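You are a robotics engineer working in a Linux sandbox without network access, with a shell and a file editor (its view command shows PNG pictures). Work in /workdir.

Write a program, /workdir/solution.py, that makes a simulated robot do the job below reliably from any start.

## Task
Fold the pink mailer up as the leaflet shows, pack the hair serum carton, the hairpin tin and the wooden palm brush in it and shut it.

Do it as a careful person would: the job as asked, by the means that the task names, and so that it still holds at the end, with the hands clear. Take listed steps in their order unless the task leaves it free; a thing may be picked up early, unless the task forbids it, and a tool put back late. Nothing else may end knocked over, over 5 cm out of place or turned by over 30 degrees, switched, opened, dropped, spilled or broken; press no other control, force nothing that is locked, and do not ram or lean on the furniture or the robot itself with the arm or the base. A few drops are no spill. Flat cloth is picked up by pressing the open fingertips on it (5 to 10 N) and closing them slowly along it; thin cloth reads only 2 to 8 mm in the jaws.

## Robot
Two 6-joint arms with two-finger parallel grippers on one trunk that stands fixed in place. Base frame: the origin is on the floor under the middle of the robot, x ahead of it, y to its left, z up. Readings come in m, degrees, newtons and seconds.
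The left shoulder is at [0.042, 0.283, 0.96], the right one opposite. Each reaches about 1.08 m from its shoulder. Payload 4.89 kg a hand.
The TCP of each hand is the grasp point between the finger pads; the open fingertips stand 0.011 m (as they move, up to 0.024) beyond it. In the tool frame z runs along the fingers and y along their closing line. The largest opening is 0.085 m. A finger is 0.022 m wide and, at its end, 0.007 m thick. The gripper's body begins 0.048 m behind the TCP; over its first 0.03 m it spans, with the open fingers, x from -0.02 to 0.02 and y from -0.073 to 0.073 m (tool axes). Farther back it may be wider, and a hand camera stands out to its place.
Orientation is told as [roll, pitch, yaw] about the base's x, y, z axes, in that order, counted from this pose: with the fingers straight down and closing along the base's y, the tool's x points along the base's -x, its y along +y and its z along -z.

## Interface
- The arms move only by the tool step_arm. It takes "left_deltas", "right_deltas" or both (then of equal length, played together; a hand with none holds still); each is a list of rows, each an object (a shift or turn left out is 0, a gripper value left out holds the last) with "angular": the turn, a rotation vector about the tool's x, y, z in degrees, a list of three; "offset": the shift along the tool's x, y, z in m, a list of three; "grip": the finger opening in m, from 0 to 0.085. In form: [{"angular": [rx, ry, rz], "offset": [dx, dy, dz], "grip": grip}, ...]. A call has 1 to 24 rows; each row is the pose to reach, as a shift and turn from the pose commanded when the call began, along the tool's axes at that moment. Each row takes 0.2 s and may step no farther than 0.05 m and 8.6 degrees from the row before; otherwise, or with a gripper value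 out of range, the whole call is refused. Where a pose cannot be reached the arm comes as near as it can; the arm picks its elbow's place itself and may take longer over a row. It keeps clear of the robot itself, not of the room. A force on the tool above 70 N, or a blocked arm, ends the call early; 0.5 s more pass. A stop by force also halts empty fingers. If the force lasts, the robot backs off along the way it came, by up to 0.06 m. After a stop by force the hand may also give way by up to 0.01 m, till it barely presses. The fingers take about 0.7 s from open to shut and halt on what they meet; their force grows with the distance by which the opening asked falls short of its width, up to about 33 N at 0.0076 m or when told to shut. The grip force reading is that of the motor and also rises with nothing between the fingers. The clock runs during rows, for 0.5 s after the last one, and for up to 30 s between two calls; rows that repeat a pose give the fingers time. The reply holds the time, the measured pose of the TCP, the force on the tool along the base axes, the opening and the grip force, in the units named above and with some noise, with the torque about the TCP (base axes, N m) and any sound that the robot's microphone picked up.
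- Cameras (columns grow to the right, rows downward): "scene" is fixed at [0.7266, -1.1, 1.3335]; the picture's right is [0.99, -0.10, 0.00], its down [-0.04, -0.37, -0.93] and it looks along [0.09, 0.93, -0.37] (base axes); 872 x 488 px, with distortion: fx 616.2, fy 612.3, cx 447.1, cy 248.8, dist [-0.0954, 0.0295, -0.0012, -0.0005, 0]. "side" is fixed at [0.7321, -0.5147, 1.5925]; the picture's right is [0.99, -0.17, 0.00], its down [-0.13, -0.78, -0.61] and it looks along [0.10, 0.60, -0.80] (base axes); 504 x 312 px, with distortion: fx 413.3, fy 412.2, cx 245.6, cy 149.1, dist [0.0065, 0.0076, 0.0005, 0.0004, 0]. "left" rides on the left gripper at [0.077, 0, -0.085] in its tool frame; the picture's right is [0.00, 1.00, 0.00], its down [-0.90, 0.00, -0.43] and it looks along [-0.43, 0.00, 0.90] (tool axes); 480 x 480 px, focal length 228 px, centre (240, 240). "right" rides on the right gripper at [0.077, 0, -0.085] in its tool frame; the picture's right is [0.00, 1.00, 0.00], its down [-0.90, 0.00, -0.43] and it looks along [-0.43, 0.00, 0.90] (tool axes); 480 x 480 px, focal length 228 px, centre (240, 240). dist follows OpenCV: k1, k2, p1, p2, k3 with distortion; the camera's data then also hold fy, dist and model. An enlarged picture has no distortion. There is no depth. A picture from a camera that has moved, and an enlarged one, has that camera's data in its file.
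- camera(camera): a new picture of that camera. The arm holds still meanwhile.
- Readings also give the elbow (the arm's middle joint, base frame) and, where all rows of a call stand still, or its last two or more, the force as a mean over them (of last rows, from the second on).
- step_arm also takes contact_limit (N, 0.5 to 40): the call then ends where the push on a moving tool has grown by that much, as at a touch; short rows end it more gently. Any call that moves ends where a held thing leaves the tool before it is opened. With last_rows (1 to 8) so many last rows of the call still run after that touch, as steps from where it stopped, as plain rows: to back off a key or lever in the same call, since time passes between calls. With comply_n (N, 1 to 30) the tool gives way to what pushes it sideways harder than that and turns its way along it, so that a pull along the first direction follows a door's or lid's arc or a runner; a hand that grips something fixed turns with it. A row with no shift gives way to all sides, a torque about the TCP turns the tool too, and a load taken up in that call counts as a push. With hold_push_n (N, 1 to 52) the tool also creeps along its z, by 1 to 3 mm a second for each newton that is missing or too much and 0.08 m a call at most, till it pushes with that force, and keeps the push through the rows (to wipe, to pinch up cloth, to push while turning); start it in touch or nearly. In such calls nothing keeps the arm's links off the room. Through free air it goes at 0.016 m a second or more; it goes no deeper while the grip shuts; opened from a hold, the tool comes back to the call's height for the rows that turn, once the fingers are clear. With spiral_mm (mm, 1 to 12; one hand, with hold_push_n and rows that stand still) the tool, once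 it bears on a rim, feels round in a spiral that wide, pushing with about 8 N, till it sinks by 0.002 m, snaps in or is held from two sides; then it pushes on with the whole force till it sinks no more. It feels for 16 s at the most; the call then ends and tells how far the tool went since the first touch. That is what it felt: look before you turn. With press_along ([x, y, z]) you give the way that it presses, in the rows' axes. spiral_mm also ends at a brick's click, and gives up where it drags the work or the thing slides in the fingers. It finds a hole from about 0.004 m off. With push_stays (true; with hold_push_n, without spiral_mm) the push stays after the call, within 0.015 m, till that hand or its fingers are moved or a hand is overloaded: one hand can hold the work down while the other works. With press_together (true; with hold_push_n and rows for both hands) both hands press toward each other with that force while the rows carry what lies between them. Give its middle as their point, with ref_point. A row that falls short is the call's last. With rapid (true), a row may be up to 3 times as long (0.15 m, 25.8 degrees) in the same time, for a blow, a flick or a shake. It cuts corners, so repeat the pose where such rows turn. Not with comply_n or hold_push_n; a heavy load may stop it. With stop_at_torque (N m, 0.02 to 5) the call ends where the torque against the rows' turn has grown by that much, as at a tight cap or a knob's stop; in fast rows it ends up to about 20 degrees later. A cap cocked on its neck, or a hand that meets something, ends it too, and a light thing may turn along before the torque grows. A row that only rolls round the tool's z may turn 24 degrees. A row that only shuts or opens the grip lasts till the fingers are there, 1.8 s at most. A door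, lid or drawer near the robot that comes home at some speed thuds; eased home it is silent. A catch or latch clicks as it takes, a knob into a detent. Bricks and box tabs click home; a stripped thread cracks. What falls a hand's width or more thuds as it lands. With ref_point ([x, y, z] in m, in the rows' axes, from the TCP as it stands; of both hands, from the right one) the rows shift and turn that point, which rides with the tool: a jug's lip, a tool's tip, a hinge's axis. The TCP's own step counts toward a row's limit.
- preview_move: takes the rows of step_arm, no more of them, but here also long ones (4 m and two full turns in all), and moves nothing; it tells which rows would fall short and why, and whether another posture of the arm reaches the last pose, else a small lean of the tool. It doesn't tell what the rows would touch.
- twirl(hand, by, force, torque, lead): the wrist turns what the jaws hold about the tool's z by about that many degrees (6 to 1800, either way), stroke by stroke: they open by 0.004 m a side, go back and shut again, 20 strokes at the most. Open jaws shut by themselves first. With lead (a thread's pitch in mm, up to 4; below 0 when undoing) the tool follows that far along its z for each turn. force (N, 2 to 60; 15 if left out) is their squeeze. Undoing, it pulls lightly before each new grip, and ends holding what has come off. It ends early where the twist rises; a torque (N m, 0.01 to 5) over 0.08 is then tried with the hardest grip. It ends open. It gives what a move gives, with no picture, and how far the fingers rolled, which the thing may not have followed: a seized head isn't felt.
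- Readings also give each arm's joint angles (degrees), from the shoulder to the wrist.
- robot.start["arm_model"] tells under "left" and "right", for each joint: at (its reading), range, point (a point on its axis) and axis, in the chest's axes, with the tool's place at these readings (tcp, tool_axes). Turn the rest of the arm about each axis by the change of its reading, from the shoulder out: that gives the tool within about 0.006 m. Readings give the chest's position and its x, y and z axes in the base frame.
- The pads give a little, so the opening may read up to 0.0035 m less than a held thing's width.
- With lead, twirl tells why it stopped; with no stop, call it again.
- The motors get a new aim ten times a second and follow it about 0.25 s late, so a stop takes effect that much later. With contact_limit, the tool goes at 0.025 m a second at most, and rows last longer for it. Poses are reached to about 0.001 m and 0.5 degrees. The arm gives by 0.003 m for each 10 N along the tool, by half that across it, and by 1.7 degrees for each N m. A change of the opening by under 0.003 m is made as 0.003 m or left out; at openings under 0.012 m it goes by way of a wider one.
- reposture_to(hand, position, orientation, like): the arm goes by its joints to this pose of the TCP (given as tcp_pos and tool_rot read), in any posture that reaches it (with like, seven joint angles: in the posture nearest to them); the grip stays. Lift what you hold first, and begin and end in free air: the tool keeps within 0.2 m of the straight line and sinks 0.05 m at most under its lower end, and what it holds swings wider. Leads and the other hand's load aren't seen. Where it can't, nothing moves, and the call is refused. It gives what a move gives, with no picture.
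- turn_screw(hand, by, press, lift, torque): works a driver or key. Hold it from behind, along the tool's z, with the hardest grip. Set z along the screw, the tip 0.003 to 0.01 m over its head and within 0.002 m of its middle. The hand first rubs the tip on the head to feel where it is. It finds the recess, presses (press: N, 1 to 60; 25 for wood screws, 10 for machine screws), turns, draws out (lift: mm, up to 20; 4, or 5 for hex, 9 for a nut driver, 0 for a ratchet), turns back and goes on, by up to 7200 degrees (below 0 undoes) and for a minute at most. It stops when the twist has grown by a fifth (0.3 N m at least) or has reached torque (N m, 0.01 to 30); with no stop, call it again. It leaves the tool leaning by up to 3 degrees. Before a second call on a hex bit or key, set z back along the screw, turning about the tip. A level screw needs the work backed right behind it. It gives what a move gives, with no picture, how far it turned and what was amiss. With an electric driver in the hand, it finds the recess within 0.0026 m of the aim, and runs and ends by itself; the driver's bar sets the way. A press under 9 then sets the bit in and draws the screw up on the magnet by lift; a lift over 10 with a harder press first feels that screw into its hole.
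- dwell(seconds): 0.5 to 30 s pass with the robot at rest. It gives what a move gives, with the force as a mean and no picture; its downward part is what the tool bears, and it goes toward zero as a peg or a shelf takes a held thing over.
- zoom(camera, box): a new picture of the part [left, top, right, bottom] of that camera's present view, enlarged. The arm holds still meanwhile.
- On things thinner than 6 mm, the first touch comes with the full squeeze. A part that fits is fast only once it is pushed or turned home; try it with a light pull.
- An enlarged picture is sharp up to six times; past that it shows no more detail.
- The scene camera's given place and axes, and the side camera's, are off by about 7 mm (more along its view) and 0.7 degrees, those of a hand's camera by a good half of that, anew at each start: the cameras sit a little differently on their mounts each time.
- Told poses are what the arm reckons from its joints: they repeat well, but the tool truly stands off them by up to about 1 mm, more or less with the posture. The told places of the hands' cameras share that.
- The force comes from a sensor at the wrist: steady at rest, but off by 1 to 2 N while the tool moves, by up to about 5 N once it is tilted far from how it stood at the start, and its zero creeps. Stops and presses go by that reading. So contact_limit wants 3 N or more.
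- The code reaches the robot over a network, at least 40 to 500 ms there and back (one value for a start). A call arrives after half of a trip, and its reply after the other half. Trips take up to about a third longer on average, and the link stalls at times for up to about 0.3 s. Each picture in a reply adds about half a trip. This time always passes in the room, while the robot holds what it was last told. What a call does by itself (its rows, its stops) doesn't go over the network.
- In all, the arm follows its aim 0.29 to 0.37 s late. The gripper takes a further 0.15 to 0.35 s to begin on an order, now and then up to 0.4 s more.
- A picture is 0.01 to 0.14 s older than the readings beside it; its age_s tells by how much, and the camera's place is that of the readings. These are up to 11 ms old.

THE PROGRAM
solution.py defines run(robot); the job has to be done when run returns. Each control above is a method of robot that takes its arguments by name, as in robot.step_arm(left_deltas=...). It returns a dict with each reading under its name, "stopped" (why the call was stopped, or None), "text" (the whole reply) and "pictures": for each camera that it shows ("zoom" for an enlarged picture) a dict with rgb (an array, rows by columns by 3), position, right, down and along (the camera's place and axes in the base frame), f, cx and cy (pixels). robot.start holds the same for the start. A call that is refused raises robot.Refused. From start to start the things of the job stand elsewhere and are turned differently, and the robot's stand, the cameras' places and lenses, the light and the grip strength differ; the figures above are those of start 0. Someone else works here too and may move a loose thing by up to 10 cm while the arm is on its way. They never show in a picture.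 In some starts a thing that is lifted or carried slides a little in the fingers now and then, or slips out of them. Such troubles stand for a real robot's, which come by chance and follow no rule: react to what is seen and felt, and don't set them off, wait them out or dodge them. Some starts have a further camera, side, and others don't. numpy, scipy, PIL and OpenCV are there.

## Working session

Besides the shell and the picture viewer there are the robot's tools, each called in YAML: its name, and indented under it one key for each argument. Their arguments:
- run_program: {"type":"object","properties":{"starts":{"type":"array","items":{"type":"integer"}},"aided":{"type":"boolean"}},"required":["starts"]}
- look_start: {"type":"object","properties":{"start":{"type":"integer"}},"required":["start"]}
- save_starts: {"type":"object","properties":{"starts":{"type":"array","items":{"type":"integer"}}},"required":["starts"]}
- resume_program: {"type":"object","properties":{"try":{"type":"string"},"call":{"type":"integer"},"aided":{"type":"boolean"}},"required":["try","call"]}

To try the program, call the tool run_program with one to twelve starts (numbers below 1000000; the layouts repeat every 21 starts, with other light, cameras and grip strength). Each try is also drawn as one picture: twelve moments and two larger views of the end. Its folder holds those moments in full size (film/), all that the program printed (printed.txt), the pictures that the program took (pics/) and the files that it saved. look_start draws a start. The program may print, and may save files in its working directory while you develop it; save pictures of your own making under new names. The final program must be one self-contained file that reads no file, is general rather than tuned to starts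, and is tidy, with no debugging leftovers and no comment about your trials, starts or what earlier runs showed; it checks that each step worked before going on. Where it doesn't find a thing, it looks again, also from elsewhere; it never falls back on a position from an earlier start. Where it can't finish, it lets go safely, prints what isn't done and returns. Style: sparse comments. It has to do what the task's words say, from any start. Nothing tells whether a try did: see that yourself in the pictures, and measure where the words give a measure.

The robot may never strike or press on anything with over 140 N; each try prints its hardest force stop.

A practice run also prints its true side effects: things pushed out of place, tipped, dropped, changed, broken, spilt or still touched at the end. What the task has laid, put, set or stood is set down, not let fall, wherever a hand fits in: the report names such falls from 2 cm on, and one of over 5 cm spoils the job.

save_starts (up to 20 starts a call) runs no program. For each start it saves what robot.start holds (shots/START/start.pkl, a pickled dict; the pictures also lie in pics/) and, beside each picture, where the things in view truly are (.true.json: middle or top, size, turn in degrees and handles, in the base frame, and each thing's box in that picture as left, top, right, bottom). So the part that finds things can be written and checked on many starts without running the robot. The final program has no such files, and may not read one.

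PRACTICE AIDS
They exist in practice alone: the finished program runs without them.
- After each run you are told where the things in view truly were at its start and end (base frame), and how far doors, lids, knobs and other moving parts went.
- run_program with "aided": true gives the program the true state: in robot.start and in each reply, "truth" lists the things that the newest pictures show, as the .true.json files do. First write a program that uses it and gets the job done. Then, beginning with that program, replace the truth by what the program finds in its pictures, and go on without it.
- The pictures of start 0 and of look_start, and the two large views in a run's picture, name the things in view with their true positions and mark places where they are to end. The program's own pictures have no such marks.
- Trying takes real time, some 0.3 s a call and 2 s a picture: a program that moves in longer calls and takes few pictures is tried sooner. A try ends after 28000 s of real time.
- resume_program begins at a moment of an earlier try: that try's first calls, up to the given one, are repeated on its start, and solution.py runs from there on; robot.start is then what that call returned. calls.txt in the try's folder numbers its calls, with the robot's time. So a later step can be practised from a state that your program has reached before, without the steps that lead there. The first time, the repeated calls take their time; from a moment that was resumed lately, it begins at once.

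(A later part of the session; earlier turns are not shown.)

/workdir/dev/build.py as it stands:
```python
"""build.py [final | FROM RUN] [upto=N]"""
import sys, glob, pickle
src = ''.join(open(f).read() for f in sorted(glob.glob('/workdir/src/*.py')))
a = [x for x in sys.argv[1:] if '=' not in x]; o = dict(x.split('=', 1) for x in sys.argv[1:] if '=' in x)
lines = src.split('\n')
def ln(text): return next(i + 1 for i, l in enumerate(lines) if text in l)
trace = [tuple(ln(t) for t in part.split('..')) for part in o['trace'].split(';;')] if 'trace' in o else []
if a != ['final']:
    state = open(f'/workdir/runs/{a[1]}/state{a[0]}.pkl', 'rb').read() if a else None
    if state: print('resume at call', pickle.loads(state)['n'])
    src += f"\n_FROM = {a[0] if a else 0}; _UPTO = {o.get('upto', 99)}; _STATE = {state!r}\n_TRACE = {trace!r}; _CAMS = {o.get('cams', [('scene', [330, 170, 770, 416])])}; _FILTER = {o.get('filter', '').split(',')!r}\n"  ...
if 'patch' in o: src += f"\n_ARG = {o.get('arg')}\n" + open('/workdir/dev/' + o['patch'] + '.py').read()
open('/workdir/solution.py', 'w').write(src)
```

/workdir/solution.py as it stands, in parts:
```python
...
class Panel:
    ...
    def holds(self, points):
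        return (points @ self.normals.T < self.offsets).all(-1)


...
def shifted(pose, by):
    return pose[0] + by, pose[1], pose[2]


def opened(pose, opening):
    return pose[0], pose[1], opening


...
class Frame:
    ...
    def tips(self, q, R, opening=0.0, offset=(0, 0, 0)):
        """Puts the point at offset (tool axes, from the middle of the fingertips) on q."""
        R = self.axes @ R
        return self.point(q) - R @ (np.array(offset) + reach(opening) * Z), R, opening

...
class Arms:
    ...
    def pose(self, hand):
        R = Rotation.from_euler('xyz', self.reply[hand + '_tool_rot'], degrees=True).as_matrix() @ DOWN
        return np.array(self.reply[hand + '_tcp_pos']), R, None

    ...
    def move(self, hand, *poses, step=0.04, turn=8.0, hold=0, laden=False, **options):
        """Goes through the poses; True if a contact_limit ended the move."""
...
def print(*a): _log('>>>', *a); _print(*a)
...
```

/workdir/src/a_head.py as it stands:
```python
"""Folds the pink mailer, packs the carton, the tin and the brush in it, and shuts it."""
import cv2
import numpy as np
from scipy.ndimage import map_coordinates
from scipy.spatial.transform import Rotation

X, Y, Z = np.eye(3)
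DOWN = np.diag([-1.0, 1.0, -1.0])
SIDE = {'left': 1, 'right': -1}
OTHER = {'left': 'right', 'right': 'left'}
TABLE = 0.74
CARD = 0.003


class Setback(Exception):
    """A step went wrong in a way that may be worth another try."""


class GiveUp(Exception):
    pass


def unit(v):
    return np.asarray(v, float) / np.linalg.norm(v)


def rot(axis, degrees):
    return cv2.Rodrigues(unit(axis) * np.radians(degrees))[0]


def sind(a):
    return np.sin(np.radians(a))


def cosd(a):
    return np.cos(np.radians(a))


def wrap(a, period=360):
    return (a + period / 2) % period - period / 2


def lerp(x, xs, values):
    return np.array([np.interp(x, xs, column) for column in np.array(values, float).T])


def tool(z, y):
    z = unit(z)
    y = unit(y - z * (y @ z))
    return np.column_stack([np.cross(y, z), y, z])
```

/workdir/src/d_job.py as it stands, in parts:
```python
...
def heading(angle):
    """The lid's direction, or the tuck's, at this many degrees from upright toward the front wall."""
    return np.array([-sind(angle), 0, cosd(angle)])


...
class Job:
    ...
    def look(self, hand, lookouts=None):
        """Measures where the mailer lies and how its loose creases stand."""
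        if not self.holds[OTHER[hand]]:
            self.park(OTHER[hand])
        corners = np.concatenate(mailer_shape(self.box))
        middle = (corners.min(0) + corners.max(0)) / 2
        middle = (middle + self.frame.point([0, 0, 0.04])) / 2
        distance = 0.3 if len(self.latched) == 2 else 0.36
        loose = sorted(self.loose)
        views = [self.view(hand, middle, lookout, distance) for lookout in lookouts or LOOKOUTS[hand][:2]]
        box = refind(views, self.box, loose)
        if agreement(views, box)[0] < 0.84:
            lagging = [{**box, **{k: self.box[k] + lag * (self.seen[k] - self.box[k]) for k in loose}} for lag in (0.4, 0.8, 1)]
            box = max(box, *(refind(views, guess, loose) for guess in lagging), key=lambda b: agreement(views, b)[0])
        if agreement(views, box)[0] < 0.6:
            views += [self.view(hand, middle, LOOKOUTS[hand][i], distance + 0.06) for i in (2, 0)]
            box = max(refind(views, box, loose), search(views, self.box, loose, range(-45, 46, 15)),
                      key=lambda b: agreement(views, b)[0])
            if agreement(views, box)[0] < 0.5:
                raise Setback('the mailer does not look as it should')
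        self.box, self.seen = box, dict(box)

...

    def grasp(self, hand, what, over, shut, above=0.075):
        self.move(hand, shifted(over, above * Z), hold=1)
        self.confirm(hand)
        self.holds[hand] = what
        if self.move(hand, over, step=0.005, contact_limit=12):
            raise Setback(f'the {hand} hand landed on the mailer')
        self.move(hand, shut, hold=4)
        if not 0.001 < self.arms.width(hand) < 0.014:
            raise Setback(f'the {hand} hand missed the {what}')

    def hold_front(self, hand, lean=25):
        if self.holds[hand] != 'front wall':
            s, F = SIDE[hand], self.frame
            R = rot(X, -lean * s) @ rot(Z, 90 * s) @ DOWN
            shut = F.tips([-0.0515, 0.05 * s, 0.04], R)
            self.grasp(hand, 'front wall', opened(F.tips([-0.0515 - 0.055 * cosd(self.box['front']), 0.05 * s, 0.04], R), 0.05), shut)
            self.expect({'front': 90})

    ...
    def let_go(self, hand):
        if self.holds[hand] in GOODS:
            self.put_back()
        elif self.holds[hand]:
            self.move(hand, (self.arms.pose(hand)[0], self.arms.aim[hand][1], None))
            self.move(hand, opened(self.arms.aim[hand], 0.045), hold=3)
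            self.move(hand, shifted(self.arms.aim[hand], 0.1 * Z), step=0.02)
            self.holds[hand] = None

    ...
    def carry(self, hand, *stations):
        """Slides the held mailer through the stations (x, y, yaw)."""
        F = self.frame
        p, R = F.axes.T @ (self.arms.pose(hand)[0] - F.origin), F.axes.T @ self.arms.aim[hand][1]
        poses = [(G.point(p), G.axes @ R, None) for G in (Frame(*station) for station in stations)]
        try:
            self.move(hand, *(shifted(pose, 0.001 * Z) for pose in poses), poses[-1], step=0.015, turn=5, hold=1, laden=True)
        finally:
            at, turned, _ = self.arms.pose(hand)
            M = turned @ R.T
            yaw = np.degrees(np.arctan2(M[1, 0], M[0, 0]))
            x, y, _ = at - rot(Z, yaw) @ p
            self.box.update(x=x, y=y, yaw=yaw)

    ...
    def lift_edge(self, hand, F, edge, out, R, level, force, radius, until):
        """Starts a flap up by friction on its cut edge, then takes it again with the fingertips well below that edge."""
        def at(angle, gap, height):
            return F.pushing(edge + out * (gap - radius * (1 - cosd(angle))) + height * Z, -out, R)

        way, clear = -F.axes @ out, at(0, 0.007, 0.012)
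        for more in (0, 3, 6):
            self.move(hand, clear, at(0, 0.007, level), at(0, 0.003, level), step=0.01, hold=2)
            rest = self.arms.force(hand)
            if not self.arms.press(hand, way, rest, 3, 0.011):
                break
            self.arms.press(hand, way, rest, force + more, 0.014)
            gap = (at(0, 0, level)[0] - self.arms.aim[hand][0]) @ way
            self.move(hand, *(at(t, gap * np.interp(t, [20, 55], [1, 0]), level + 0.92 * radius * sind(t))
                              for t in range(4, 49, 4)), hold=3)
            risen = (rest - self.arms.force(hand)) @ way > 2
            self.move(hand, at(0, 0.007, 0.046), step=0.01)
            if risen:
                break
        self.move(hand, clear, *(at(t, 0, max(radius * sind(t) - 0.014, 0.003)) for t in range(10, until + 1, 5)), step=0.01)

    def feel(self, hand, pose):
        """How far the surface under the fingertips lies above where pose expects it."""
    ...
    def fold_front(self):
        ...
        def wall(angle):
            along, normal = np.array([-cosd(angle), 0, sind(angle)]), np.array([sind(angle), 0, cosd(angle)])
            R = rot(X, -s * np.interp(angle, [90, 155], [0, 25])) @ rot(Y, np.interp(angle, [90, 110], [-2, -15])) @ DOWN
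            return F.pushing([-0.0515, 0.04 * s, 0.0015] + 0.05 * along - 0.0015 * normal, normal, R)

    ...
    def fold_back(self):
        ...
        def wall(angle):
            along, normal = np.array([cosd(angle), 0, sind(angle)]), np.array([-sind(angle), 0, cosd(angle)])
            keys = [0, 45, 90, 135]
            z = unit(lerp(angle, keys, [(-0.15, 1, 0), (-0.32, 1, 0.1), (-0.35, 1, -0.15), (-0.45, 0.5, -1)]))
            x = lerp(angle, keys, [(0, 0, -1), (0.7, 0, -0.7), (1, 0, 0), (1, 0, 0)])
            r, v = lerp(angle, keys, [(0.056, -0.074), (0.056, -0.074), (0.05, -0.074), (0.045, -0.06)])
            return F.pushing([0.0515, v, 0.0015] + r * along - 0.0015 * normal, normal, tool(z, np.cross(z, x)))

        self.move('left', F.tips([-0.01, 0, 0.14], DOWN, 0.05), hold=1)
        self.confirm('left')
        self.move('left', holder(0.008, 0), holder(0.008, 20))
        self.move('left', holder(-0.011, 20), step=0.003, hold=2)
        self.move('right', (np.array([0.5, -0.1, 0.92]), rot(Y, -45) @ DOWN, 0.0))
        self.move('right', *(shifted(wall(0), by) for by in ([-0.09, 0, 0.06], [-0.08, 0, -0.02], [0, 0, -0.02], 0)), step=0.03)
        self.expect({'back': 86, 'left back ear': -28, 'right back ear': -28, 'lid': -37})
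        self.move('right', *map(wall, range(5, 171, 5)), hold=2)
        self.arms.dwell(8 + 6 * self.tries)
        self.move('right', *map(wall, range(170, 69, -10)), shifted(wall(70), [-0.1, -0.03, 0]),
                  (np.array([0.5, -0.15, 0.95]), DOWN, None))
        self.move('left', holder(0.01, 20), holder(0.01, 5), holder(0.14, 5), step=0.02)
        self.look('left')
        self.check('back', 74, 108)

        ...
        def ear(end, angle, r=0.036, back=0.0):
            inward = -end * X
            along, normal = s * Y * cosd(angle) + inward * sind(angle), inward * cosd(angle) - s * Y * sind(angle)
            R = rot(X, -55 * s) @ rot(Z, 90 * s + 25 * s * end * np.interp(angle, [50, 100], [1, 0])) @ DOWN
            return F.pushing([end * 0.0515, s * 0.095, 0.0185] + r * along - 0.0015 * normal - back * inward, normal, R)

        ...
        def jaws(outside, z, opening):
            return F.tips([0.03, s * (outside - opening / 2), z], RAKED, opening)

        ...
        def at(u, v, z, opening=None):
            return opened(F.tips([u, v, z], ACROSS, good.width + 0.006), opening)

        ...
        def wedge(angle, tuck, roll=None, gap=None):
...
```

```bash
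cd /workdir && sed -n '331,$p' src/d_job.py
```

```text
            self.move(hand, self.frame.tips([0, 0.24 * s, 0.16], DOWN))
            self.move(other, self.frame.tips([-0.05, -0.12 * s, 0.16], DOWN))
            self.hold_front(other)
        F = self.frame
        out = F.axes @ (s * Y)

        def ear(end, angle, r=0.036, back=0.0):
            inward = -end * X
            along, normal = s * Y * cosd(angle) + inward * sind(angle), inward * cosd(angle) - s * Y * sind(angle)
            R = rot(X, -55 * s) @ rot(Z, 90 * s + 25 * s * end * np.interp(angle, [50, 100], [1, 0])) @ DOWN
            return F.pushing([end * 0.0515, s * 0.095, 0.0185] + r * along - 0.0015 * normal - back * inward, normal, R)

        names = {-1: hand + ' front ear', 1: hand + ' back ear'}
        for end, name in names.items():
            if self.box[name] < 78:
                ready = ear(end, 0, 0.028, 0.045)
                self.move(hand, shifted(ready, 0.07 * out + 0.1 * Z), shifted(ready, 0.05 * out + 0.005 * Z), ready)
                self.move(hand, ear(end, 0, 0.032), *(ear(end, a) for a in range(10, 161, 10)), step=0.01, hold=6 + 15 * self.tries)
                self.move(hand, ear(end, 120), ear(end, 90), shifted(ear(end, 90), 0.09 * out + 0.03 * Z), step=0.02)
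                self.expect({name: 88})
        self.move(hand, shifted(self.arms.aim[hand], 0.08 * Z))
        self.look(hand)
        for name in names.values():
            self.check(name, 76, 112)

    def fold_side(self, hand):
        """Outer wall up, over the ears, inner wall down, till its tab clicks into the base."""
        s, other, first = SIDE[hand], OTHER[hand], not self.latched
        if self.box[hand + ' outer'] > 82 and self.box[hand + ' top'] + self.box[hand + ' inner'] > 160:
            return self.note_latched(hand)
        self.hold_side(other, 0.032)
        self.let_go(hand)
        if first:
            # Pressing the clamped ears down squares the front and back walls.
            self.arms.press(other, -Z, self.arms.force(other), 24, 0.022)
            self.expect({'front': 90, 'back': 90, other + ' front ear': 90, other + ' back ear': 90})
        self.look(hand)
        F, u = self.frame, -0.022
        upright = rot(X, 0.5 * s) @ rot(Z, -90 * s) @ DOWN

        def inner(outer, fold, r, R, u=u):
            top = np.array([0.098 + 0.069 * cosd(outer), 0.0015 + 0.069 * sind(outer)])
            v, z = top + 0.007 * np.array([cosd(outer + 10), sind(outer + 10)]) + r * np.array([cosd(outer + fold), sind(outer + fold)])
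            normal = np.array([0, -s * sind(outer + fold), cosd(outer + fold)])
            return F.pushing([u, s * v, z] - 0.0015 * normal, normal, R)

        def jaws(outside, z, opening):
            return F.tips([0.03, s * (outside - opening / 2), z], RAKED, opening)

        edge = np.array([u, 0.24 * s, 0])
        beside = F.pushing(edge + 0.006 * s * Y, -s * Y, upright)
        self.move(hand, F.tips([u, 0.26 * s, 0.14], DOWN), shifted(beside, 0.08 * Z))
        level = self.feel(hand, beside) - 0.0002
        self.expect({f'{hand} {name}': 90 for name in ('outer', 'top', 'inner')})
        self.lift_edge(hand, F, edge, s * Y, upright, level, 9, 0.069, 60)
        # Pushed from below, with its folds still open, the strip rises as a whole.
        sweep = [(0, 60, 0.042, 20), (0, 60, 0.035, 35), *((a, 60, 0.032, 35) for a in range(10, 61, 10)),
                 (70, 60, 0.032, 25), (80, 62, 0.034, 15), (90, 65, 0.038, 5), (90, 85, 0.047, 0)]
        self.move(hand, *(inner(*shape, rot(X, -s * tilt) @ upright) for *shape, tilt in sweep), step=0.008, hold=1)
        self.move(hand, inner(90, 85, 0.047, DOWN, -0.005), inner(90, 85, 0.047, RAKED, 0.025), step=0.01)
        self.move(hand, *(jaws(0.048 + w, 0.091, w) for w in (0.02, 0.04, 0.06)), hold=2)
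        if first:
            self.move(other, (self.arms.pose(other)[0] - 0.003 * Z, self.arms.aim[other][1], None))
        self.holds[hand] = 'side'
        self.move(hand, jaws(0.108, 0.065, 0.06), jaws(0.104, 0.062, 0.048), jaws(0.102, 0.06, 0.036), jaws(0.102, 0.06, 0.036),
                  jaws(0.102, 0.038, 0.036), step=0.004, hold=1)
        self.move(hand, *(jaws(0.1003, 0.035, w) for w in (0.03, 0.022, 0.015, 0.012)), step=0.003, hold=2)
        self.move(hand, opened(self.arms.aim[hand], 0.0), hold=3)
        if not 0.007 < self.arms.width(hand) < 0.016:
            raise Setback(f'the {hand} side wall is not between the fingers')
        self.let_go(other)
        self.move(hand, opened(self.arms.aim[hand], 0.013), hold=3)
        self.move(hand, opened(jaws(0.1003, 0.019, 0.012), None), step=0.003, hold=2)
        self.latch(hand)
        self.note_latched(hand)

    def note_latched(self, hand):
        self.latched.add(hand)
        self.expect({f'{hand} {name}': 90 for name in ('outer', 'top', 'inner', 'front ear', 'back ear')}, loose=False)
        self.expect({'front': 90, 'back': 90}, loose=False)

    def latch(self, hand):
        """The fingers, just snug, keep the tab over its slot while the palm bears on the wall's top."""
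        self.arms.heard, rest, start = '', self.arms.force(hand), self.arms.aim[hand]
        for opening in (0.0093, 0.0085, 0.01, 0.009, 0.0097):
            self.move(hand, opened(start, None), step=0.004)
            for width in (0.0, opening):
                self.move(hand, opened(start, width), hold=3)
            for force in (20, 30, 40, 48):
                self.arms.press(hand, -Z, rest, force, 0.02)
                if 'click' in self.arms.heard:
                    self.arms.press(hand, -Z, rest, 37, 0.012)
                    self.move(hand, (self.arms.pose(hand)[0] - 0.002 * Z, start[1], 0.0), hold=3)
                    return
        raise Setback(f'the {hand} tab did not click')

    # Packing.

    def find(self, name):
        for x, y, lookout, distance in ((0.81, -0.17, (0, 0, 90), 0.32), (0.81, -0.17, (25, 0, 0), 0.34),
                                        (0.78, 0.0, (20, 90, 0), 0.34), (0.8, -0.33, (15, 0, 0), 0.34)):
            item, share = spot_good(self.view('right', np.array([x, y, TABLE]), lookout, distance), name, BOARD)
            if share > 0.35:
                return item
        raise Setback(f'the {name} is not in view')

    def pick(self, name):
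        """Lifts the good, and gives how far along it from its middle it is held."""
        good, item = GOODS[name], self.find(name)

        def over(z, room, shift):
            F = Frame(item['x'], item['y'], wrap(item['yaw'] + 30, 180) - 30)
            return F.tips([0, shift, z - TABLE], ACROSS, good.width + room)

        def sight(foot, slack=0.009):
            seen, share = spot_good(self.picture('right', CLOSE), name, foot)
            if share < 0.3:
                raise Setback(f'the {name} has been moved')
            off = np.hypot(seen['x'] - item['x'], seen['y'] - item['y'])
            return seen, off < slack and abs(wrap(seen['yaw'] - item['yaw'], 180)) < 14

        for room, share in GRIPS:
            shift = share * good.length
            for _ in range(4):
                self.move('right', over(BOARD + 0.07, room, 0), hold=1)
                item, same = sight(BOARD)
                if same:
                    break
            self.move('right', over(BOARD + 0.027, room, shift), hold=2)
            self.move('right', over(TABLE - 0.003, room, shift), step=0.003, contact_limit=4)
            foot = self.arms.pose('right')[0][2] - reach(good.width + room)
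            if foot < BOARD + 0.004:
                break
            self.move('right', shifted(self.arms.aim['right'], 0.015 * Z))
        else:
            raise Setback(f'there is no room for the fingers beside the {name}')
        self.taken = over(foot + good.hold, 0, shift)
        self.move('right', opened(self.taken, good.width + room), step=0.004, hold=1)
        if not sight(foot, 0.009 + abs(shift))[1]:
            raise Setback(f'the {name} has been moved')
        self.move('right', opened(self.taken, good.width - 0.006), hold=4)
        self.holds['right'] = name
        self.move('right', shifted(self.arms.aim['right'], 0.028 * Z), step=0.007, hold=1, laden=True)
        if abs(self.arms.width('right') - good.width + 0.001) > 0.0035:
            raise Setback(f'the {name} is not in the fingers')
        return shift

    def put_back(self):
        """Whatever is still between the fingers is set down where it was taken."""
        width, (p, R, _), home = GOODS[self.holds['right']].width, self.arms.aim['right'], opened(self.taken, None)
        if self.arms.width('right') > width - 0.0045:
            if np.linalg.norm((p - home[0])[:2]) > 0.01:
                self.move('right', (p + (home[0][2] + 0.09 - p[2]) * Z, R, None), shifted(home, 0.09 * Z), laden=True)
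            self.move('right', shifted(home, 0.025 * Z), step=0.012, hold=1, laden=True)
            self.move('right', home, step=0.003, contact_limit=3, laden=True)
            self.move('right', opened(self.arms.aim['right'], self.arms.width('right') + 0.016), hold=4)
        self.holds['right'] = None

    def look_inside(self, name, level):
        """Where the good lies in the tray, as (u, v); None if it isn't there."""
        F = self.frame
        self.move('right', F.tips([0, 0, 0.11], ACROSS, 0.085), hold=2)
        item, share = spot_good(self.picture('right'), name, TABLE + level)
        u, v, _ = F.axes.T @ ([item['x'], item['y'], TABLE] - F.origin)
        if share > 0.2 and abs(u) < 0.045 and abs(v) < 0.1:
            return u, v

    def centre(self, name, level, u, v):
        """Takes a good that fell in or lies toward a side wall, and sets it down at the middle."""
        F, good, v = self.frame, GOODS[name], np.clip(v, -0.065, 0.065)
        resting = max(level + good.hold, 0.024)

        def at(u, v, z, opening=None):
            return opened(F.tips([u, v, z], ACROSS, good.width + 0.006), opening)

        self.move('right', at(u, v, 0.11, good.width + 0.012), hold=3)
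        self.move('right', at(u, v, resting if abs(v) < 0.036 else 0.024), step=0.004, contact_limit=5)
        self.move('right', opened(self.arms.aim['right'], good.width - 0.006), hold=4)
        self.move('right', at(u, v, resting + 0.016), at(0, 0, resting + 0.016), step=0.005, hold=1)
        self.move('right', at(0, 0, resting - 0.003), step=0.002, contact_limit=3)
        self.move('right', opened(self.arms.aim['right'], good.width + 0.006), hold=4)
        self.move('right', at(0, 0, 0.11), step=0.015)

    def lay_in(self, name, level):
        good, shift, F = GOODS[name], self.pick(name), self.frame

        def held(v, z):
            return opened(F.tips([0, v + shift, z + good.hold], ACROSS, good.width), None)

        # Drawn out of the row lengthwise, it passes over none of the other goods.
        lifted = self.arms.aim['right']
        way = -lifted[1][:, 0]
        clear = shifted(lifted, way * np.clip((shift - 0.075 - lifted[0][1]) * way[1], 0, 0.11))
        self.move('right', clear, held(-0.19, 0.036), held(-0.17, 0.088), held(0, 0.088), step=0.02, hold=1, laden=True)
        self.confirm('right')
        lowest = max(level - 0.003, 0.022 - good.hold)
        self.move('right', held(0, lowest + 0.018), step=0.005, contact_limit=5, laden=True)
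        self.move('right', held(0, lowest), step=0.002, contact_limit=3, laden=True)
        if self.arms.pose('right')[0][2] > held(0, lowest + 0.02)[0][2]:
            raise Setback(f'the {name} met something on its way in')
        self.move('right', opened(self.arms.aim['right'], good.width + 0.005), hold=4)
        self.holds['right'] = None
        self.move('right', held(0, 0.11), step=0.015)

    def pack(self, name):
        """The open hand fits in at the middle only, so the goods are stacked there."""
        goal, level = (0.71, 0.12, 8), CARD + sum(GOODS[other].height for other in self.packed)
        if not self.is_at(*goal, 0.03):
            self.bring('left', goal)
        if self.holds['left'] or self.holds['right']:
            self.let_go('left')
            self.let_go('right')
            self.look('right')
        lies = fell_in = self.tries and self.look_inside(name, level)
        if not fell_in:
            self.lay_in(name, level)
            lies = self.look_inside(name, level)
        for _ in range(2):
            if lies and abs(lies[0]) < 0.014 and (fell_in or abs(lies[1]) > 0.02):
                self.centre(name, level, *lies)
                lies, fell_in = self.look_inside(name, level), False
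        if not lies:
            raise Setback(f'the {name} is not seen in the mailer')
        self.packed.append(name)
        self.move('right', self.frame.tips([0, -0.1, 0.17], ACROSS, 0.085))

    # Shutting.

    def fold_tuck(self):
        if self.box['tuck'] > 35:
            return
        self.bring('left', (0.69, 0.11, -8))
        F, lid, now = self.frame, self.box['lid'], self.box['tuck']

        def at(tuck, v=0.06, opening=0.0):
            q = LID_HINGE + LID * heading(lid) + 0.034 * heading(lid + tuck) - v * Y
            return opened(F.tips(q, sideways(-1, lid + tuck, 35)), opening)

        self.move('right', F.tips([0.02, -0.19, 0.18], rot(X, 45) @ rot(Z, -90) @ DOWN, 0.05),
                  at(now, 0.12, 0.05), at(now, 0.06, 0.05))
        self.move('right', at(now), hold=5)
        self.expect({'tuck': 52})
        self.move('right', *map(at, np.linspace(now, 100, 21)[1:]), hold=3)
        self.move('right', *map(at, np.linspace(100, 52, 11)[1:]), hold=3)
        self.move('right', at(52, 0.06, 0.04), hold=3)
        self.move('right', at(52, 0.19, 0.04))
        self.look('right')
        self.check('tuck', 35, 85)

    def fold_wing(self, hand):
        s, name = SIDE[hand], hand + ' wing'
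        if self.box[name] > 91:
            return
        goal = (0.69, 0.11, -8) if hand == 'right' else (0.7, 0.12, 8)
        if not (self.holds[OTHER[hand]] and self.is_at(*goal, 0.015)):
            self.bring(OTHER[hand], goal)
        F, lid = self.frame, self.box['lid']

        def at(out, ahead, opening=0.07):
            along = np.interp(out, [0, 0.046], [0.06, 0.05])
            q = LID_HINGE + along * heading(lid) + (ahead - opening / 2) * heading(lid + 90) + s * (0.087 + out) * Y
            return F.tips(q, sideways(s, lid, 28), opening, (0.011, 0, 0))

        aside = F.tips([0.02, 0.22 * s, 0.19], rot(X, -45 * s) @ rot(Z, 90 * s) @ DOWN, 0.07)
        self.move(hand, aside, at(0.1, -0.035), at(0.046, -0.035))
        self.expect({name: 95})
        sweep = (0.046, 0.0), (0.041, 0.018), (0.033, 0.03), (0.018, 0.042), (0, 0.045), (-0.018, 0.044), (-0.032, 0.04)
        self.move(hand, *(at(*spot) for spot in sweep), step=0.006, hold=1)
        self.move(hand, *(at(-0.032, w - 0.0015, w) for w in (0.04, 0.025, 0.014 - 0.002 * self.tries)), hold=4)
        self.arms.dwell(8 + 5 * self.tries)
        self.move(hand, at(-0.032, 0.043), hold=3)
        self.move(hand, at(0.08, 0.043), step=0.015)
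        self.move(hand, aside)
        self.look(hand)
        self.check(name, 90.5, 115)

    def pin(self):
        """A left fingertip bears on the left wall's top, just clear of the wing's way. Gives the unloaded force."""
        def holder(v, z):
            return self.frame.tips([0.01, v, z], rot(X, -65) @ DOWN, 0.025, (0, -0.0125, 0))

        self.move('left', holder(0.2, 0.16), holder(0.12, 0.1), hold=1)
        self.confirm('left')
        rest = self.arms.force('left')
        for v in (0.093, 0.09):
            self.move('left', holder(0.11, 0.087), holder(v, 0.085))
            self.move('left', holder(v, 0.062), step=0.003, hold=2)
            if (self.arms.force('left') - rest)[2] > 12:
                return rest
        raise Setback('the left finger missed the wall')

    def unpin(self):
        up = shifted(self.arms.aim['left'], 0.023 * Z)
        self.move('left', up, shifted(up, self.frame.axes @ [0, 0.085, 0.055]), step=0.01)

    def reopen(self):
        """A fingertip under the tuck swings the lid back till it rests wide open."""
        F, lid, tuck = self.frame, self.box['lid'], self.box['tuck']

        def under(angle, gap=0.0, v=0.06):
            inward = heading(angle + tuck + 90)
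            q = LID_HINGE + LID * heading(angle) + 0.04 * heading(angle + tuck) + gap * inward - v * Y
            return F.pushing(q, -inward, leaning(np.clip(angle + tuck, 25, 90)))

        self.pin()
        self.move('right', F.tips([0.0, -0.2, 0.19], leaning(60, 45)), under(lid, 0.02, 0.14), under(lid, 0.02))
        self.expect({'lid': -37})
        self.move('right', *map(under, np.linspace(lid, -83, 24)), hold=8)
        self.move('right', *map(under, range(-80, -29, 10)), under(-30, 0.015), under(-30, 0.015, 0.16))
        self.unpin()
        self.look('right')
        self.check('lid', -55, -25)

    def shut(self):
        """One finger pushes the lid, the other bends the tuck in till it has passed the front wall."""
        if self.box['lid'] > -25 and (self.box['lid'] < 60 or self.box['tuck'] < 66):
            self.reopen()
        if self.box['lid'] < 60:
            self.fold_wing('left')
            self.fold_tuck()
            self.fold_wing('right')
            self.bring('left', (0.73, 0.1, 0), look=False)
            self.let_go('left')
        F, lid = self.frame, self.box['lid']

        def push(angle):
            q = LID_HINGE + 0.065 * heading(angle) - 0.0015 * heading(angle + 90) - 0.06 * Y
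            return F.pushing(q, heading(angle + 90), leaning(25))

        def wedge(angle, tuck, roll=None, gap=None):
            fold = LID_HINGE + LID * heading(angle)
            on_lid = fold - 0.035 * heading(angle) - 0.0015 * heading(angle + 90)
            on_tuck = fold + 0.035 * heading(angle + tuck) - 0.0015 * heading(angle + tuck + 90)
            roll = angle + tuck / 2 if roll is None else roll
            R = leaning(roll)
            opening = (np.linalg.norm(on_tuck - on_lid) if gap is None else gap) / abs(R[:, 1] @ heading(roll))
            return F.tips(on_lid - 0.06 * Y, R, opening, (0.011 * np.sign(R[:, 0] @ heading(roll + 90)), -opening / 2, 0))

        rest, level = self.pin(), wedge(90, 90, 90, 0.07)
        self.move('right', F.tips([0.04, -0.2, 0.19], leaning(60, 45)))
        if lid < 60:
            self.move('right', shifted(push(lid - 25), F.axes @ [0, -0.1, 0.03]), push(lid - 25))
            self.expect({'lid': 10})
            self.move('right', *map(push, np.arange(lid - 20, 30, 6)),
                      *(wedge(30, 52, 25, gap) for gap in (0, 0.015, 0.03, 0.045, 0.063)), hold=2)
            if (self.arms.force('left') - rest)[2] < 8:
                raise Setback('the left finger slid off the wall')
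            self.move('right', *(wedge(30 + k, 52 + k * 65 / 15) for k in range(16)), hold=3)
            self.move('right', *(wedge(a, 117) for a in range(47, 64, 2)), hold=1)
            self.move('right', *(wedge(63, 117, *k) for k in ((115, 0.045), (108, 0.05), (100, 0.06), (90, 0.07))), hold=2)
        else:
            self.move('right', shifted(level, 0.06 * Z))
        self.expect({'lid': 90, 'tuck': 90})
        self.move('right', *(wedge(a, 90, 90, 0.07) for a in range(66, 94, 3)), hold=2)
        self.arms.dwell(25)
        self.move('right', shifted(level, 0.02 * Z), shifted(level, [0, -0.08, 0.08]), step=0.01)
        self.unpin()
        self.look('right', GRAZING)
        for crease, low in (('lid', 84), ('tuck', 66), ('left wing', 70), ('right wing', 70)):
            self.check(crease, low, 120)

    # Going through the steps.

    def withdraw(self):
        for clear in (self.let_go, self.park):
            clear('right')
            clear('left')

    def attempt(self, step, *args):
        for self.tries in range(5):
            try:
                if self.tries:
                    self.withdraw()
                    if self.box:
                        self.look('left')
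                        self.park('left')
                return step(*args)
            except (Setback, self.robot.Refused) as setback:
                trouble = setback
                print('Setback:', trouble)
        raise GiveUp(trouble)

    def steps(self):
        return [('finding the mailer', self.survey), ('the front wall', self.fold_front), ('the back wall', self.fold_back),
                ('the right ears', self.fold_ears, 'right'), ('the left ears', self.fold_ears, 'left'),
                ('the right side', self.fold_side, 'right'), ('the left side', self.fold_side, 'left'),
                *((f'packing the {name}', self.pack, name) for name in GOODS),
                ('the left wing', self.fold_wing, 'left'), ('the tuck', self.fold_tuck),
                ('the right wing', self.fold_wing, 'right'), ('shutting the lid', self.shut)]


def run(robot):
    job = Job(robot)
    steps = job.steps()
    try:
        while steps:
            job.attempt(*steps[0][1:])
            steps.pop(0)
        print('The mailer is folded, packed and shut.')
    except GiveUp as trouble:
        print(f'Gave up ({trouble}). Not done:', ', '.join(step[0] for step in steps))
    try:
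        job.withdraw()
    except (GiveUp, Setback, robot.Refused) as trouble:
        print('The hands may not be clear:', trouble)
```

```bash
cd /workdir && awk 'length > 120 {print FILENAME":"FNR": "length}' src/*.py; cat dev/hook.py | head -90; cp -r src src_057; python3 -m pyflakes --version 2>&1 | head -1
```

```text
src/d_job.py:117: 128
src/d_job.py:153: 134
src/d_job.py:181: 125
src/d_job.py:212: 121
src/d_job.py:230: 125
src/d_job.py:253: 121
src/d_job.py:310: 128
src/d_job.py:348: 132
src/d_job.py:373: 136
src/d_job.py:395: 128
src/d_job.py:667: 122
src/d_job.py:680: 123
src/d_job.py:714: 124


# ======== development hook (not part of the final program)
import pickle as _pk, sys as _sys, time as _time, os as _os
_LOG = open('log.txt', 'w'); _print = print; _S = {'n': 0, 'truth': {}, 'views': [], 'looks': 0, 't': 0}
def _log(*a): _LOG.write(' '.join(str(x) for x in a) + '\n'); _LOG.flush()
def print(*a): _log('>>>', *a); _print(*a)
_NAMES = {'front wall': 'front', 'back wall': 'back', 'lid': 'lid', 'tuck flap': 'tuck'}
for _s in SIDE:
    _NAMES.update({f'{_s} {a}': f'{_s} {b}' for a, b in (('front ear', 'front ear'), ('back ear', 'back ear'), ('outer wall', 'outer'), ('wall top', 'top'), ('inner wall', 'inner'), ('lid wing', 'wing'))})
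def _short(n): return ''.join(w[0] for w in n.split()) if ' ' in n else n[:2]
class _Proxy:
    def __init__(s, robot): s._r = robot; s.start = robot.start; s.Refused = robot.Refused
    def __getattr__(s, name):
        f = getattr(s._r, name)
        def call(**k):
            r = f(**k); _S['n'] += 1; _S['t'] = r.get('time_s', _S['t'])
            if name == 'zoom':
                for t in r.get('truth') or []: _S['truth'][t['name'].replace('pink mailer ', '')] = t
            else:
                fr = _sys._getframe(1)
                while fr and fr.f_code.co_name in ('move', '_split', '_drop', 'dwell', 'call', 'view', 'park', 'press'): fr = fr.f_back
                extra = [l for l in r['text'].split('\n') if l and not l.startswith(('left_', 'right_', 'time_s', 'chest', 'left joints', 'right joints', 'stopped in'))]
                h = 'left' if 'left_deltas' in k else 'right'; F = np.round(r[h + '_ft_force']).astype(int)
                line = f"   [{_S['n']}] {fr.f_code.co_name}:{fr.f_lineno} {h[0]} F={F} w={r[h + '_grip_width'] * 1000:.1f} z={(r[h + '_tcp_pos'][2] - .74) * 1000:.1f} {(r['stopped'] or '')[:70]} {';'.join(extra)[:120]}"
                if any(a <= fr.f_lineno <= b for a, b in _TRACE):
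                    T = {}
                    for cam, box in _CAMS:
                        q = s._r.zoom(camera=cam, box=box); _S['n'] += 1
                        T.update({t['name'].replace('pink mailer ', ''): t for t in q.get('truth') or []})
                    line += ' | ' + ' '.join(f"{_short(_NAMES[n])}={t['now']:.1f}" for n, t in sorted(T.items()) if n in _NAMES and any(w in _NAMES[n] for w in _FILTER))
                    if 'pink mailer' in T: line += f" m={np.round(np.array(T['pink mailer']['centre']) * 1000, 1)}"
                    _log(line)
                _ALL.write(line + '\n'); _ALL.flush()
                if extra or r['stopped'] and 'held thing' not in r['stopped'] and 'contact_limit' not in k: _log(line)
            return r
        return call
_ALL = open('all.txt', 'w')
def _compare(job, tag):
    T = _S['truth']; b = job.box; s = ''
    if 'pink mailer' in T:
        m = T['pink mailer']; s = f"d=({(b['x'] - m['centre'][0]) * 1000:.1f},{(b['y'] - m['centre'][1]) * 1000:.1f},{wrap(b['yaw'] - m['yaw'] - 90, 180):.1f})"
    tr = {_NAMES[n]: t['now'] for n, t in T.items() if n in _NAMES}
    for n in FLAT:
        if n in job.loose or n in tr and abs(tr[n] - b[n]) > 5: s += f" {_short(n)}={b[n]:.0f}" + (f"/{tr[n]:.0f}" if n in tr else '')
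    a = agreement(_S['views'], b) if _S['views'] else (0, 0)
    _log(f"  [{_S['n']}] {tag} ({b['x']:.3f},{b['y']:.3f},{b['yaw']:.0f}) ag={a[0]:.2f}/{len(_S['views'])} {s}")
_picture = Job.picture
_settle = Arms.settle
def _set(self, hand):
    d = (self.pose(hand)[0] - self.aim[hand][0]) * 1000; a = Rotation.from_matrix(self.pose(hand)[1] @ self.aim[hand][1].T).as_rotvec(degrees=True)
    _ALL.write(f'drift {hand[0]} {np.round(d, 1)} {np.linalg.norm(d):.1f} {np.linalg.norm(a):.2f}\n'); _settle(self, hand)
Arms.settle = _set
def _pic(self, hand, window=WIDE):
    v = _picture(self, hand, window); _S['views'].append(v); return v
Job.picture = _pic
def _dump(job, before, tag):
    _S['looks'] += 1
    _pk.dump({'tag': tag, 'before': before, 'box': job.box, 'loose': job.loose, 'truth': _S['truth'], 'errors': job.errors, 'tints': job.tints,
              'views': [(v.camera, v.told, v.f, v.centre) for v in _S['views']]}, open(f"look{_S['looks']:02d}.pkl", 'wb'))
def _wrap(name):
    f = getattr(Job, name)
    def g(self, *a):
        _S['truth'] = {}; _S['views'] = []; before = dict(self.box or {})
        try: return f(self, *a)
        finally:
            if self.box:
                if name == 'confirm':
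                    ag = agreement(_S['views'], self.box, 0.006); _ALL.write(f'confirm {ag}\n')
                    if ag[1] > 0.13 or ag[0] < 0.4: _log(f"  [{_S['n']}] confirm {a} {ag[0]:.2f} {ag[1]:.2f}")
                else: _compare(self, name + ''.join(' ' + x[0] for x in a[:1]))
                _dump(self, before, name)
    setattr(Job, name, g)
for _n in ('look', 'survey', 'confirm'): _wrap(_n)
_spot = spot_good; _GN = {'carton': 'hair serum carton', 'tin': 'hairpin tin', 'brush': 'wooden palm brush'}
def spot_good(view, name, foot):
    it, sh = _spot(view, name, foot); t = _S['truth'].get(_GN[name])
    _log(f"  [{_S['n']}] {name} ({it['x']:.3f},{it['y']:.3f},{it['yaw']:.0f}) sh={sh:.2f}" + (f" d=({(it['x'] - t['centre'][0]) * 1000:.0f},{(it['y'] - t['centre'][1]) * 1000:.0f},{wrap(it['yaw'] - t['yaw'] - 90, 180):.0f}) z={t['foot_top_z']} tilt={t['tilt']}" if t else ''))
    return it, sh
_attempt = Job.attempt; _KEEP = ('errors', 'tints', 'box', 'seen', 'loose', 'holds', 'latched', 'packed')
def _att(self, step, *a):
    i = _S['step'] = _S.get('step', -1) + 1
    if i < _FROM: return
    if i > _UPTO: raise GiveUp('dev stop')
    if i == _FROM and _STATE:
        d = _pk.loads(_STATE); _S['n'] = d['n']; self.arms.aim = d['aim'] or self.arms.aim; self.__dict__.update({k: d[k] for k in _KEEP if k in d})
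        self.arms.dwell(0.5)
        self.packed = list(self.packed)
        if not d['aim']: self.withdraw(); self.look('left'); self.park('left')
        if 'seen' not in d: self.seen = dict(self.box)
python3.13: No module named pyflakes
```

View /workdir/start0/pics/000_side.png

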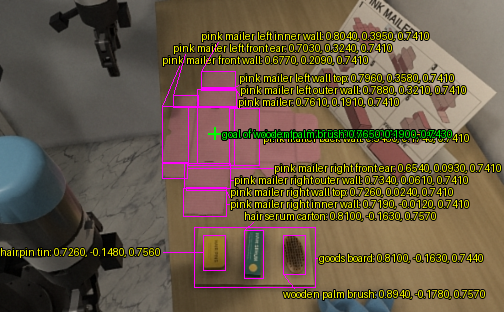

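```bash
cd /workdir && cat > /tmp/tidy.py <<'EOF'
p = 'src/d_job.py'; s = open(p).read()
def rep(a, b):
    global s
    assert s.count(a) == 1, (s.count(a), a)
    s = s.replace(a, b)

rep("""            lagging = [{**box, **{k: self.box[k] + lag * (self.seen[k] - self.box[k]) for k in loose}} for lag in (0.4, 0.8, 1)]
""", """            lagging = [{**box, **{k: self.box[k] + lag * (self.seen[k] - self.box[k]) for k in loose}}
                       for lag in (0.4, 0.8, 1)]
""")
rep("""            shut = F.tips([-0.0515, 0.05 * s, 0.04], R)
            self.grasp(hand, 'front wall', opened(F.tips([-0.0515 - 0.055 * cosd(self.box['front']), 0.05 * s, 0.04], R), 0.05), shut)
""", """            over = F.tips([-0.0515 - 0.055 * cosd(self.box['front']), 0.05 * s, 0.04], R)
            self.grasp(hand, 'front wall', opened(over, 0.05), F.tips([-0.0515, 0.05 * s, 0.04], R))
""")
rep("""    def grasp(self, hand, what, over, shut, above=0.075):
        self.move(hand, shifted(over, above * Z), hold=1)
""", """    def grasp(self, hand, what, over, shut):
        self.move(hand, shifted(over, 0.075 * Z), hold=1)
""")
rep("""            self.move(hand, (self.arms.pose(hand)[0], self.arms.aim[hand][1], None))
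            self.move(hand, opened(self.arms.aim[hand], 0.045), hold=3)
            self.move(hand, shifted(self.arms.aim[hand], 0.1 * Z), step=0.02)
""", """            R = self.arms.aim[hand][1]
            away = -R[:, 2] if self.holds[hand] == 'flap' else Z
            self.move(hand, (self.arms.pose(hand)[0], R, None))
            self.move(hand, opened(self.arms.aim[hand], 0.045), hold=3)
            self.move(hand, shifted(self.arms.aim[hand], 0.1 * away), step=0.02)
""")
rep("""            self.move(hand, *(shifted(pose, 0.001 * Z) for pose in poses), poses[-1], step=0.015, turn=5, hold=1, laden=True)
""", """            self.move(hand, *(shifted(pose, 0.001 * Z) for pose in poses), poses[-1],
                      step=0.015, turn=5, hold=1, laden=True)
""")
rep('''"""Starts a flap up by friction on its cut edge, then takes it again with the fingertips well below that edge."""''',
    '''"""Starts a flap up by friction on its cut edge, then takes it again with the fingertips well below that."""''')
rep("""        self.move(hand, clear, *(at(t, 0, max(radius * sind(t) - 0.014, 0.003)) for t in range(10, until + 1, 5)), step=0.01)
""", """        self.move(hand, clear, *(at(t, 0, max(radius * sind(t) - 0.014, 0.003)) for t in range(10, until + 1, 5)),
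                  step=0.01)
""")
rep("""            R = rot(X, -s * np.interp(angle, [90, 155], [0, 25])) @ rot(Y, np.interp(angle, [90, 110], [-2, -15])) @ DOWN
""", """            roll, pitch = np.interp(angle, [90, 155], [0, 25]), np.interp(angle, [90, 110], [-2, -15])
            R = rot(X, -s * roll) @ rot(Y, pitch) @ DOWN
""")
rep("""        self.move('right', *(shifted(wall(0), by) for by in ([-0.09, 0, 0.06], [-0.08, 0, -0.02], [0, 0, -0.02], 0)), step=0.03)
""", """        way_in = [-0.09, 0, 0.06], [-0.08, 0, -0.02], [0, 0, -0.02], [0, 0, 0]
        self.move('right', *(shifted(wall(0), by) for by in way_in), step=0.03)
""")
rep("""                self.move(hand, ear(end, 0, 0.032), *(ear(end, a) for a in range(10, 161, 10)), step=0.01, hold=6 + 15 * self.tries)
""", """                self.move(hand, ear(end, 0, 0.032), *(ear(end, a) for a in range(10, 161, 10)),
                          step=0.01, hold=6 + 15 * self.tries)
""")
rep("""            top = np.array([0.098 + 0.069 * cosd(outer), 0.0015 + 0.069 * sind(outer)])
            v, z = top + 0.007 * np.array([cosd(outer + 10), sind(outer + 10)]) + r * np.array([cosd(outer + fold), sind(outer + fold)])
""", """            lengths, angles = np.array([0.069, 0.007, r]), np.array([outer, outer + 10, outer + fold])
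            v, z = 0.098 + lengths @ cosd(angles), 0.0015 + lengths @ sind(angles)
""")
rep("""        self.move(hand, jaws(0.108, 0.065, 0.06), jaws(0.104, 0.062, 0.048), jaws(0.102, 0.06, 0.036), jaws(0.102, 0.06, 0.036),
                  jaws(0.102, 0.038, 0.036), step=0.004, hold=1)
""", """        self.move(hand, jaws(0.108, 0.065, 0.06), jaws(0.104, 0.062, 0.048), *[jaws(0.102, 0.06, 0.036)] * 2,
                  jaws(0.102, 0.038, 0.036), step=0.004, hold=1)
""")
rep("""        self.move('right', at(now), hold=5)
""", """        self.holds['right'] = 'flap'
        self.move('right', at(now), hold=5)
""")
rep("""        self.move('right', at(52, 0.19, 0.04))
""", """        self.move('right', at(52, 0.19, 0.04))
        self.holds['right'] = None
""")
rep("""        self.move(hand, *(at(-0.032, w - 0.0015, w) for w in (0.04, 0.025, 0.014 - 0.002 * self.tries)), hold=4)
""", """        self.holds[hand] = 'flap'
        self.move(hand, *(at(-0.032, w - 0.0015, w) for w in (0.04, 0.025, 0.014 - 0.002 * self.tries)), hold=4)
""")
rep("""        self.move(hand, at(0.08, 0.043), step=0.015)
""", """        self.move(hand, at(0.08, 0.043), step=0.015)
        self.holds[hand] = None
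""")
rep("""            return F.tips(on_lid - 0.06 * Y, R, opening, (0.011 * np.sign(R[:, 0] @ heading(roll + 90)), -opening / 2, 0))
""", """            corner = 0.011 * np.sign(R[:, 0] @ heading(roll + 90)), -opening / 2, 0
            return F.tips(on_lid - 0.06 * Y, R, opening, corner)
""")
rep("""            self.move('right', *(wedge(63, 117, *k) for k in ((115, 0.045), (108, 0.05), (100, 0.06), (90, 0.07))), hold=2)
""", """            levelling = (115, 0.045), (108, 0.05), (100, 0.06), (90, 0.07)
            self.move('right', *(wedge(63, 117, roll, gap) for roll, gap in levelling), hold=2)
""")
rep("""        for self.tries in range(5):
            try:
                if self.tries:
""", """        for tries in range(5):
            self.tries = tries
            try:
                if tries:
""")
rep("""        return [('finding the mailer', self.survey), ('the front wall', self.fold_front), ('the back wall', self.fold_back),
""", """        return [('finding the mailer', self.survey),
                ('the front wall', self.fold_front), ('the back wall', self.fold_back),
""")
rep("""    except GiveUp as trouble:
""", """    except Exception as trouble:
""")
rep("""    except (GiveUp, Setback, robot.Refused) as trouble:
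""", """    except Exception as trouble:
""")
open(p, 'w').write(s)

p = 'src/a_head.py'; s = open(p).read()
rep("""class GiveUp(Exception):
    pass
""", '''class GiveUp(Exception):
    """The job can't go on."""
''')
open(p, 'w').write(s)
EOF
python3 /tmp/tidy.py && awk 'length > 120 {print FILENAME":"FNR": "length}' src/*.py; python3 dev/build.py final && python3 - <<'EOF'
import ast, re
src = open('/workdir/solution.py').read()
t = ast.parse(src)
names = [n.name for n in ast.walk(t) if isinstance(n, (ast.FunctionDef, ast.ClassDef))]
names += [x.id for n in t.body if isinstance(n, ast.Assign) for tg in n.targets for x in ast.walk(tg) if isinstance(x, ast.Name)]
for n in sorted(set(names)):
    if len(re.findall(r'\b' + n + r'\b', src)) < 2: print('unused?', n)
for f in ast.walk(t):
    if isinstance(f, ast.FunctionDef):
        st = {x.id for x in ast.walk(f) if isinstance(x, ast.Name) and isinstance(x.ctx, ast.Store)} | {a.arg for a in f.args.args}
        ld = {x.id for x in ast.walk(f) if isinstance(x, ast.Name) and isinstance(x.ctx, ast.Load)}
        if st - ld - {'_'}: print(f.name, st - ld - {'_'})
attrs = {x.attr for x in ast.walk(t) if isinstance(x, ast.Attribute) and isinstance(x.ctx, ast.Store)} - {x.attr for x in ast.walk(t) if isinstance(x, ast.Attribute) and isinstance(x.ctx, ast.Load)}
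print('attrs never read', attrs)
print(len(src.splitlines()), 'lines'); exec(compile(src, 's', 'exec'), {})
EOF
grep -n '#' solution.py; grep -n 'truth\|open(\|pickle' solution.py
```

```text
unused? run
attrs never read set()
1242 lines
53:# ---- The mailer's shape. On the flat blank u runs from the front wall toward the lid, v to the left.
133:# ---- Seeing.
336:# ---- The goods.
373:# ---- Moving. A pose is (position, orientation, opening); an opening of None keeps the last.
494:# ---- The job.
497:# (lean, heading, roll) of a hand that looks
507:# (room between the open fingers and the good, share of its length by which they are off its middle)
544:    # Looking.
628:    # Holding and carrying the mailer.
704:    # Folding the tray.
863:            # Pressing the clamped ears down squares the front and back walls.
885:        # Pushed from below, with its folds still open, the strip rises as a whole.
926:    # Packing.
1019:        # Drawn out of the row lengthwise, it passes over none of the other goods.
1056:    # Shutting.
1197:    # Going through the steps.
1129:    def reopen(self):
1150:            self.reopen()
```

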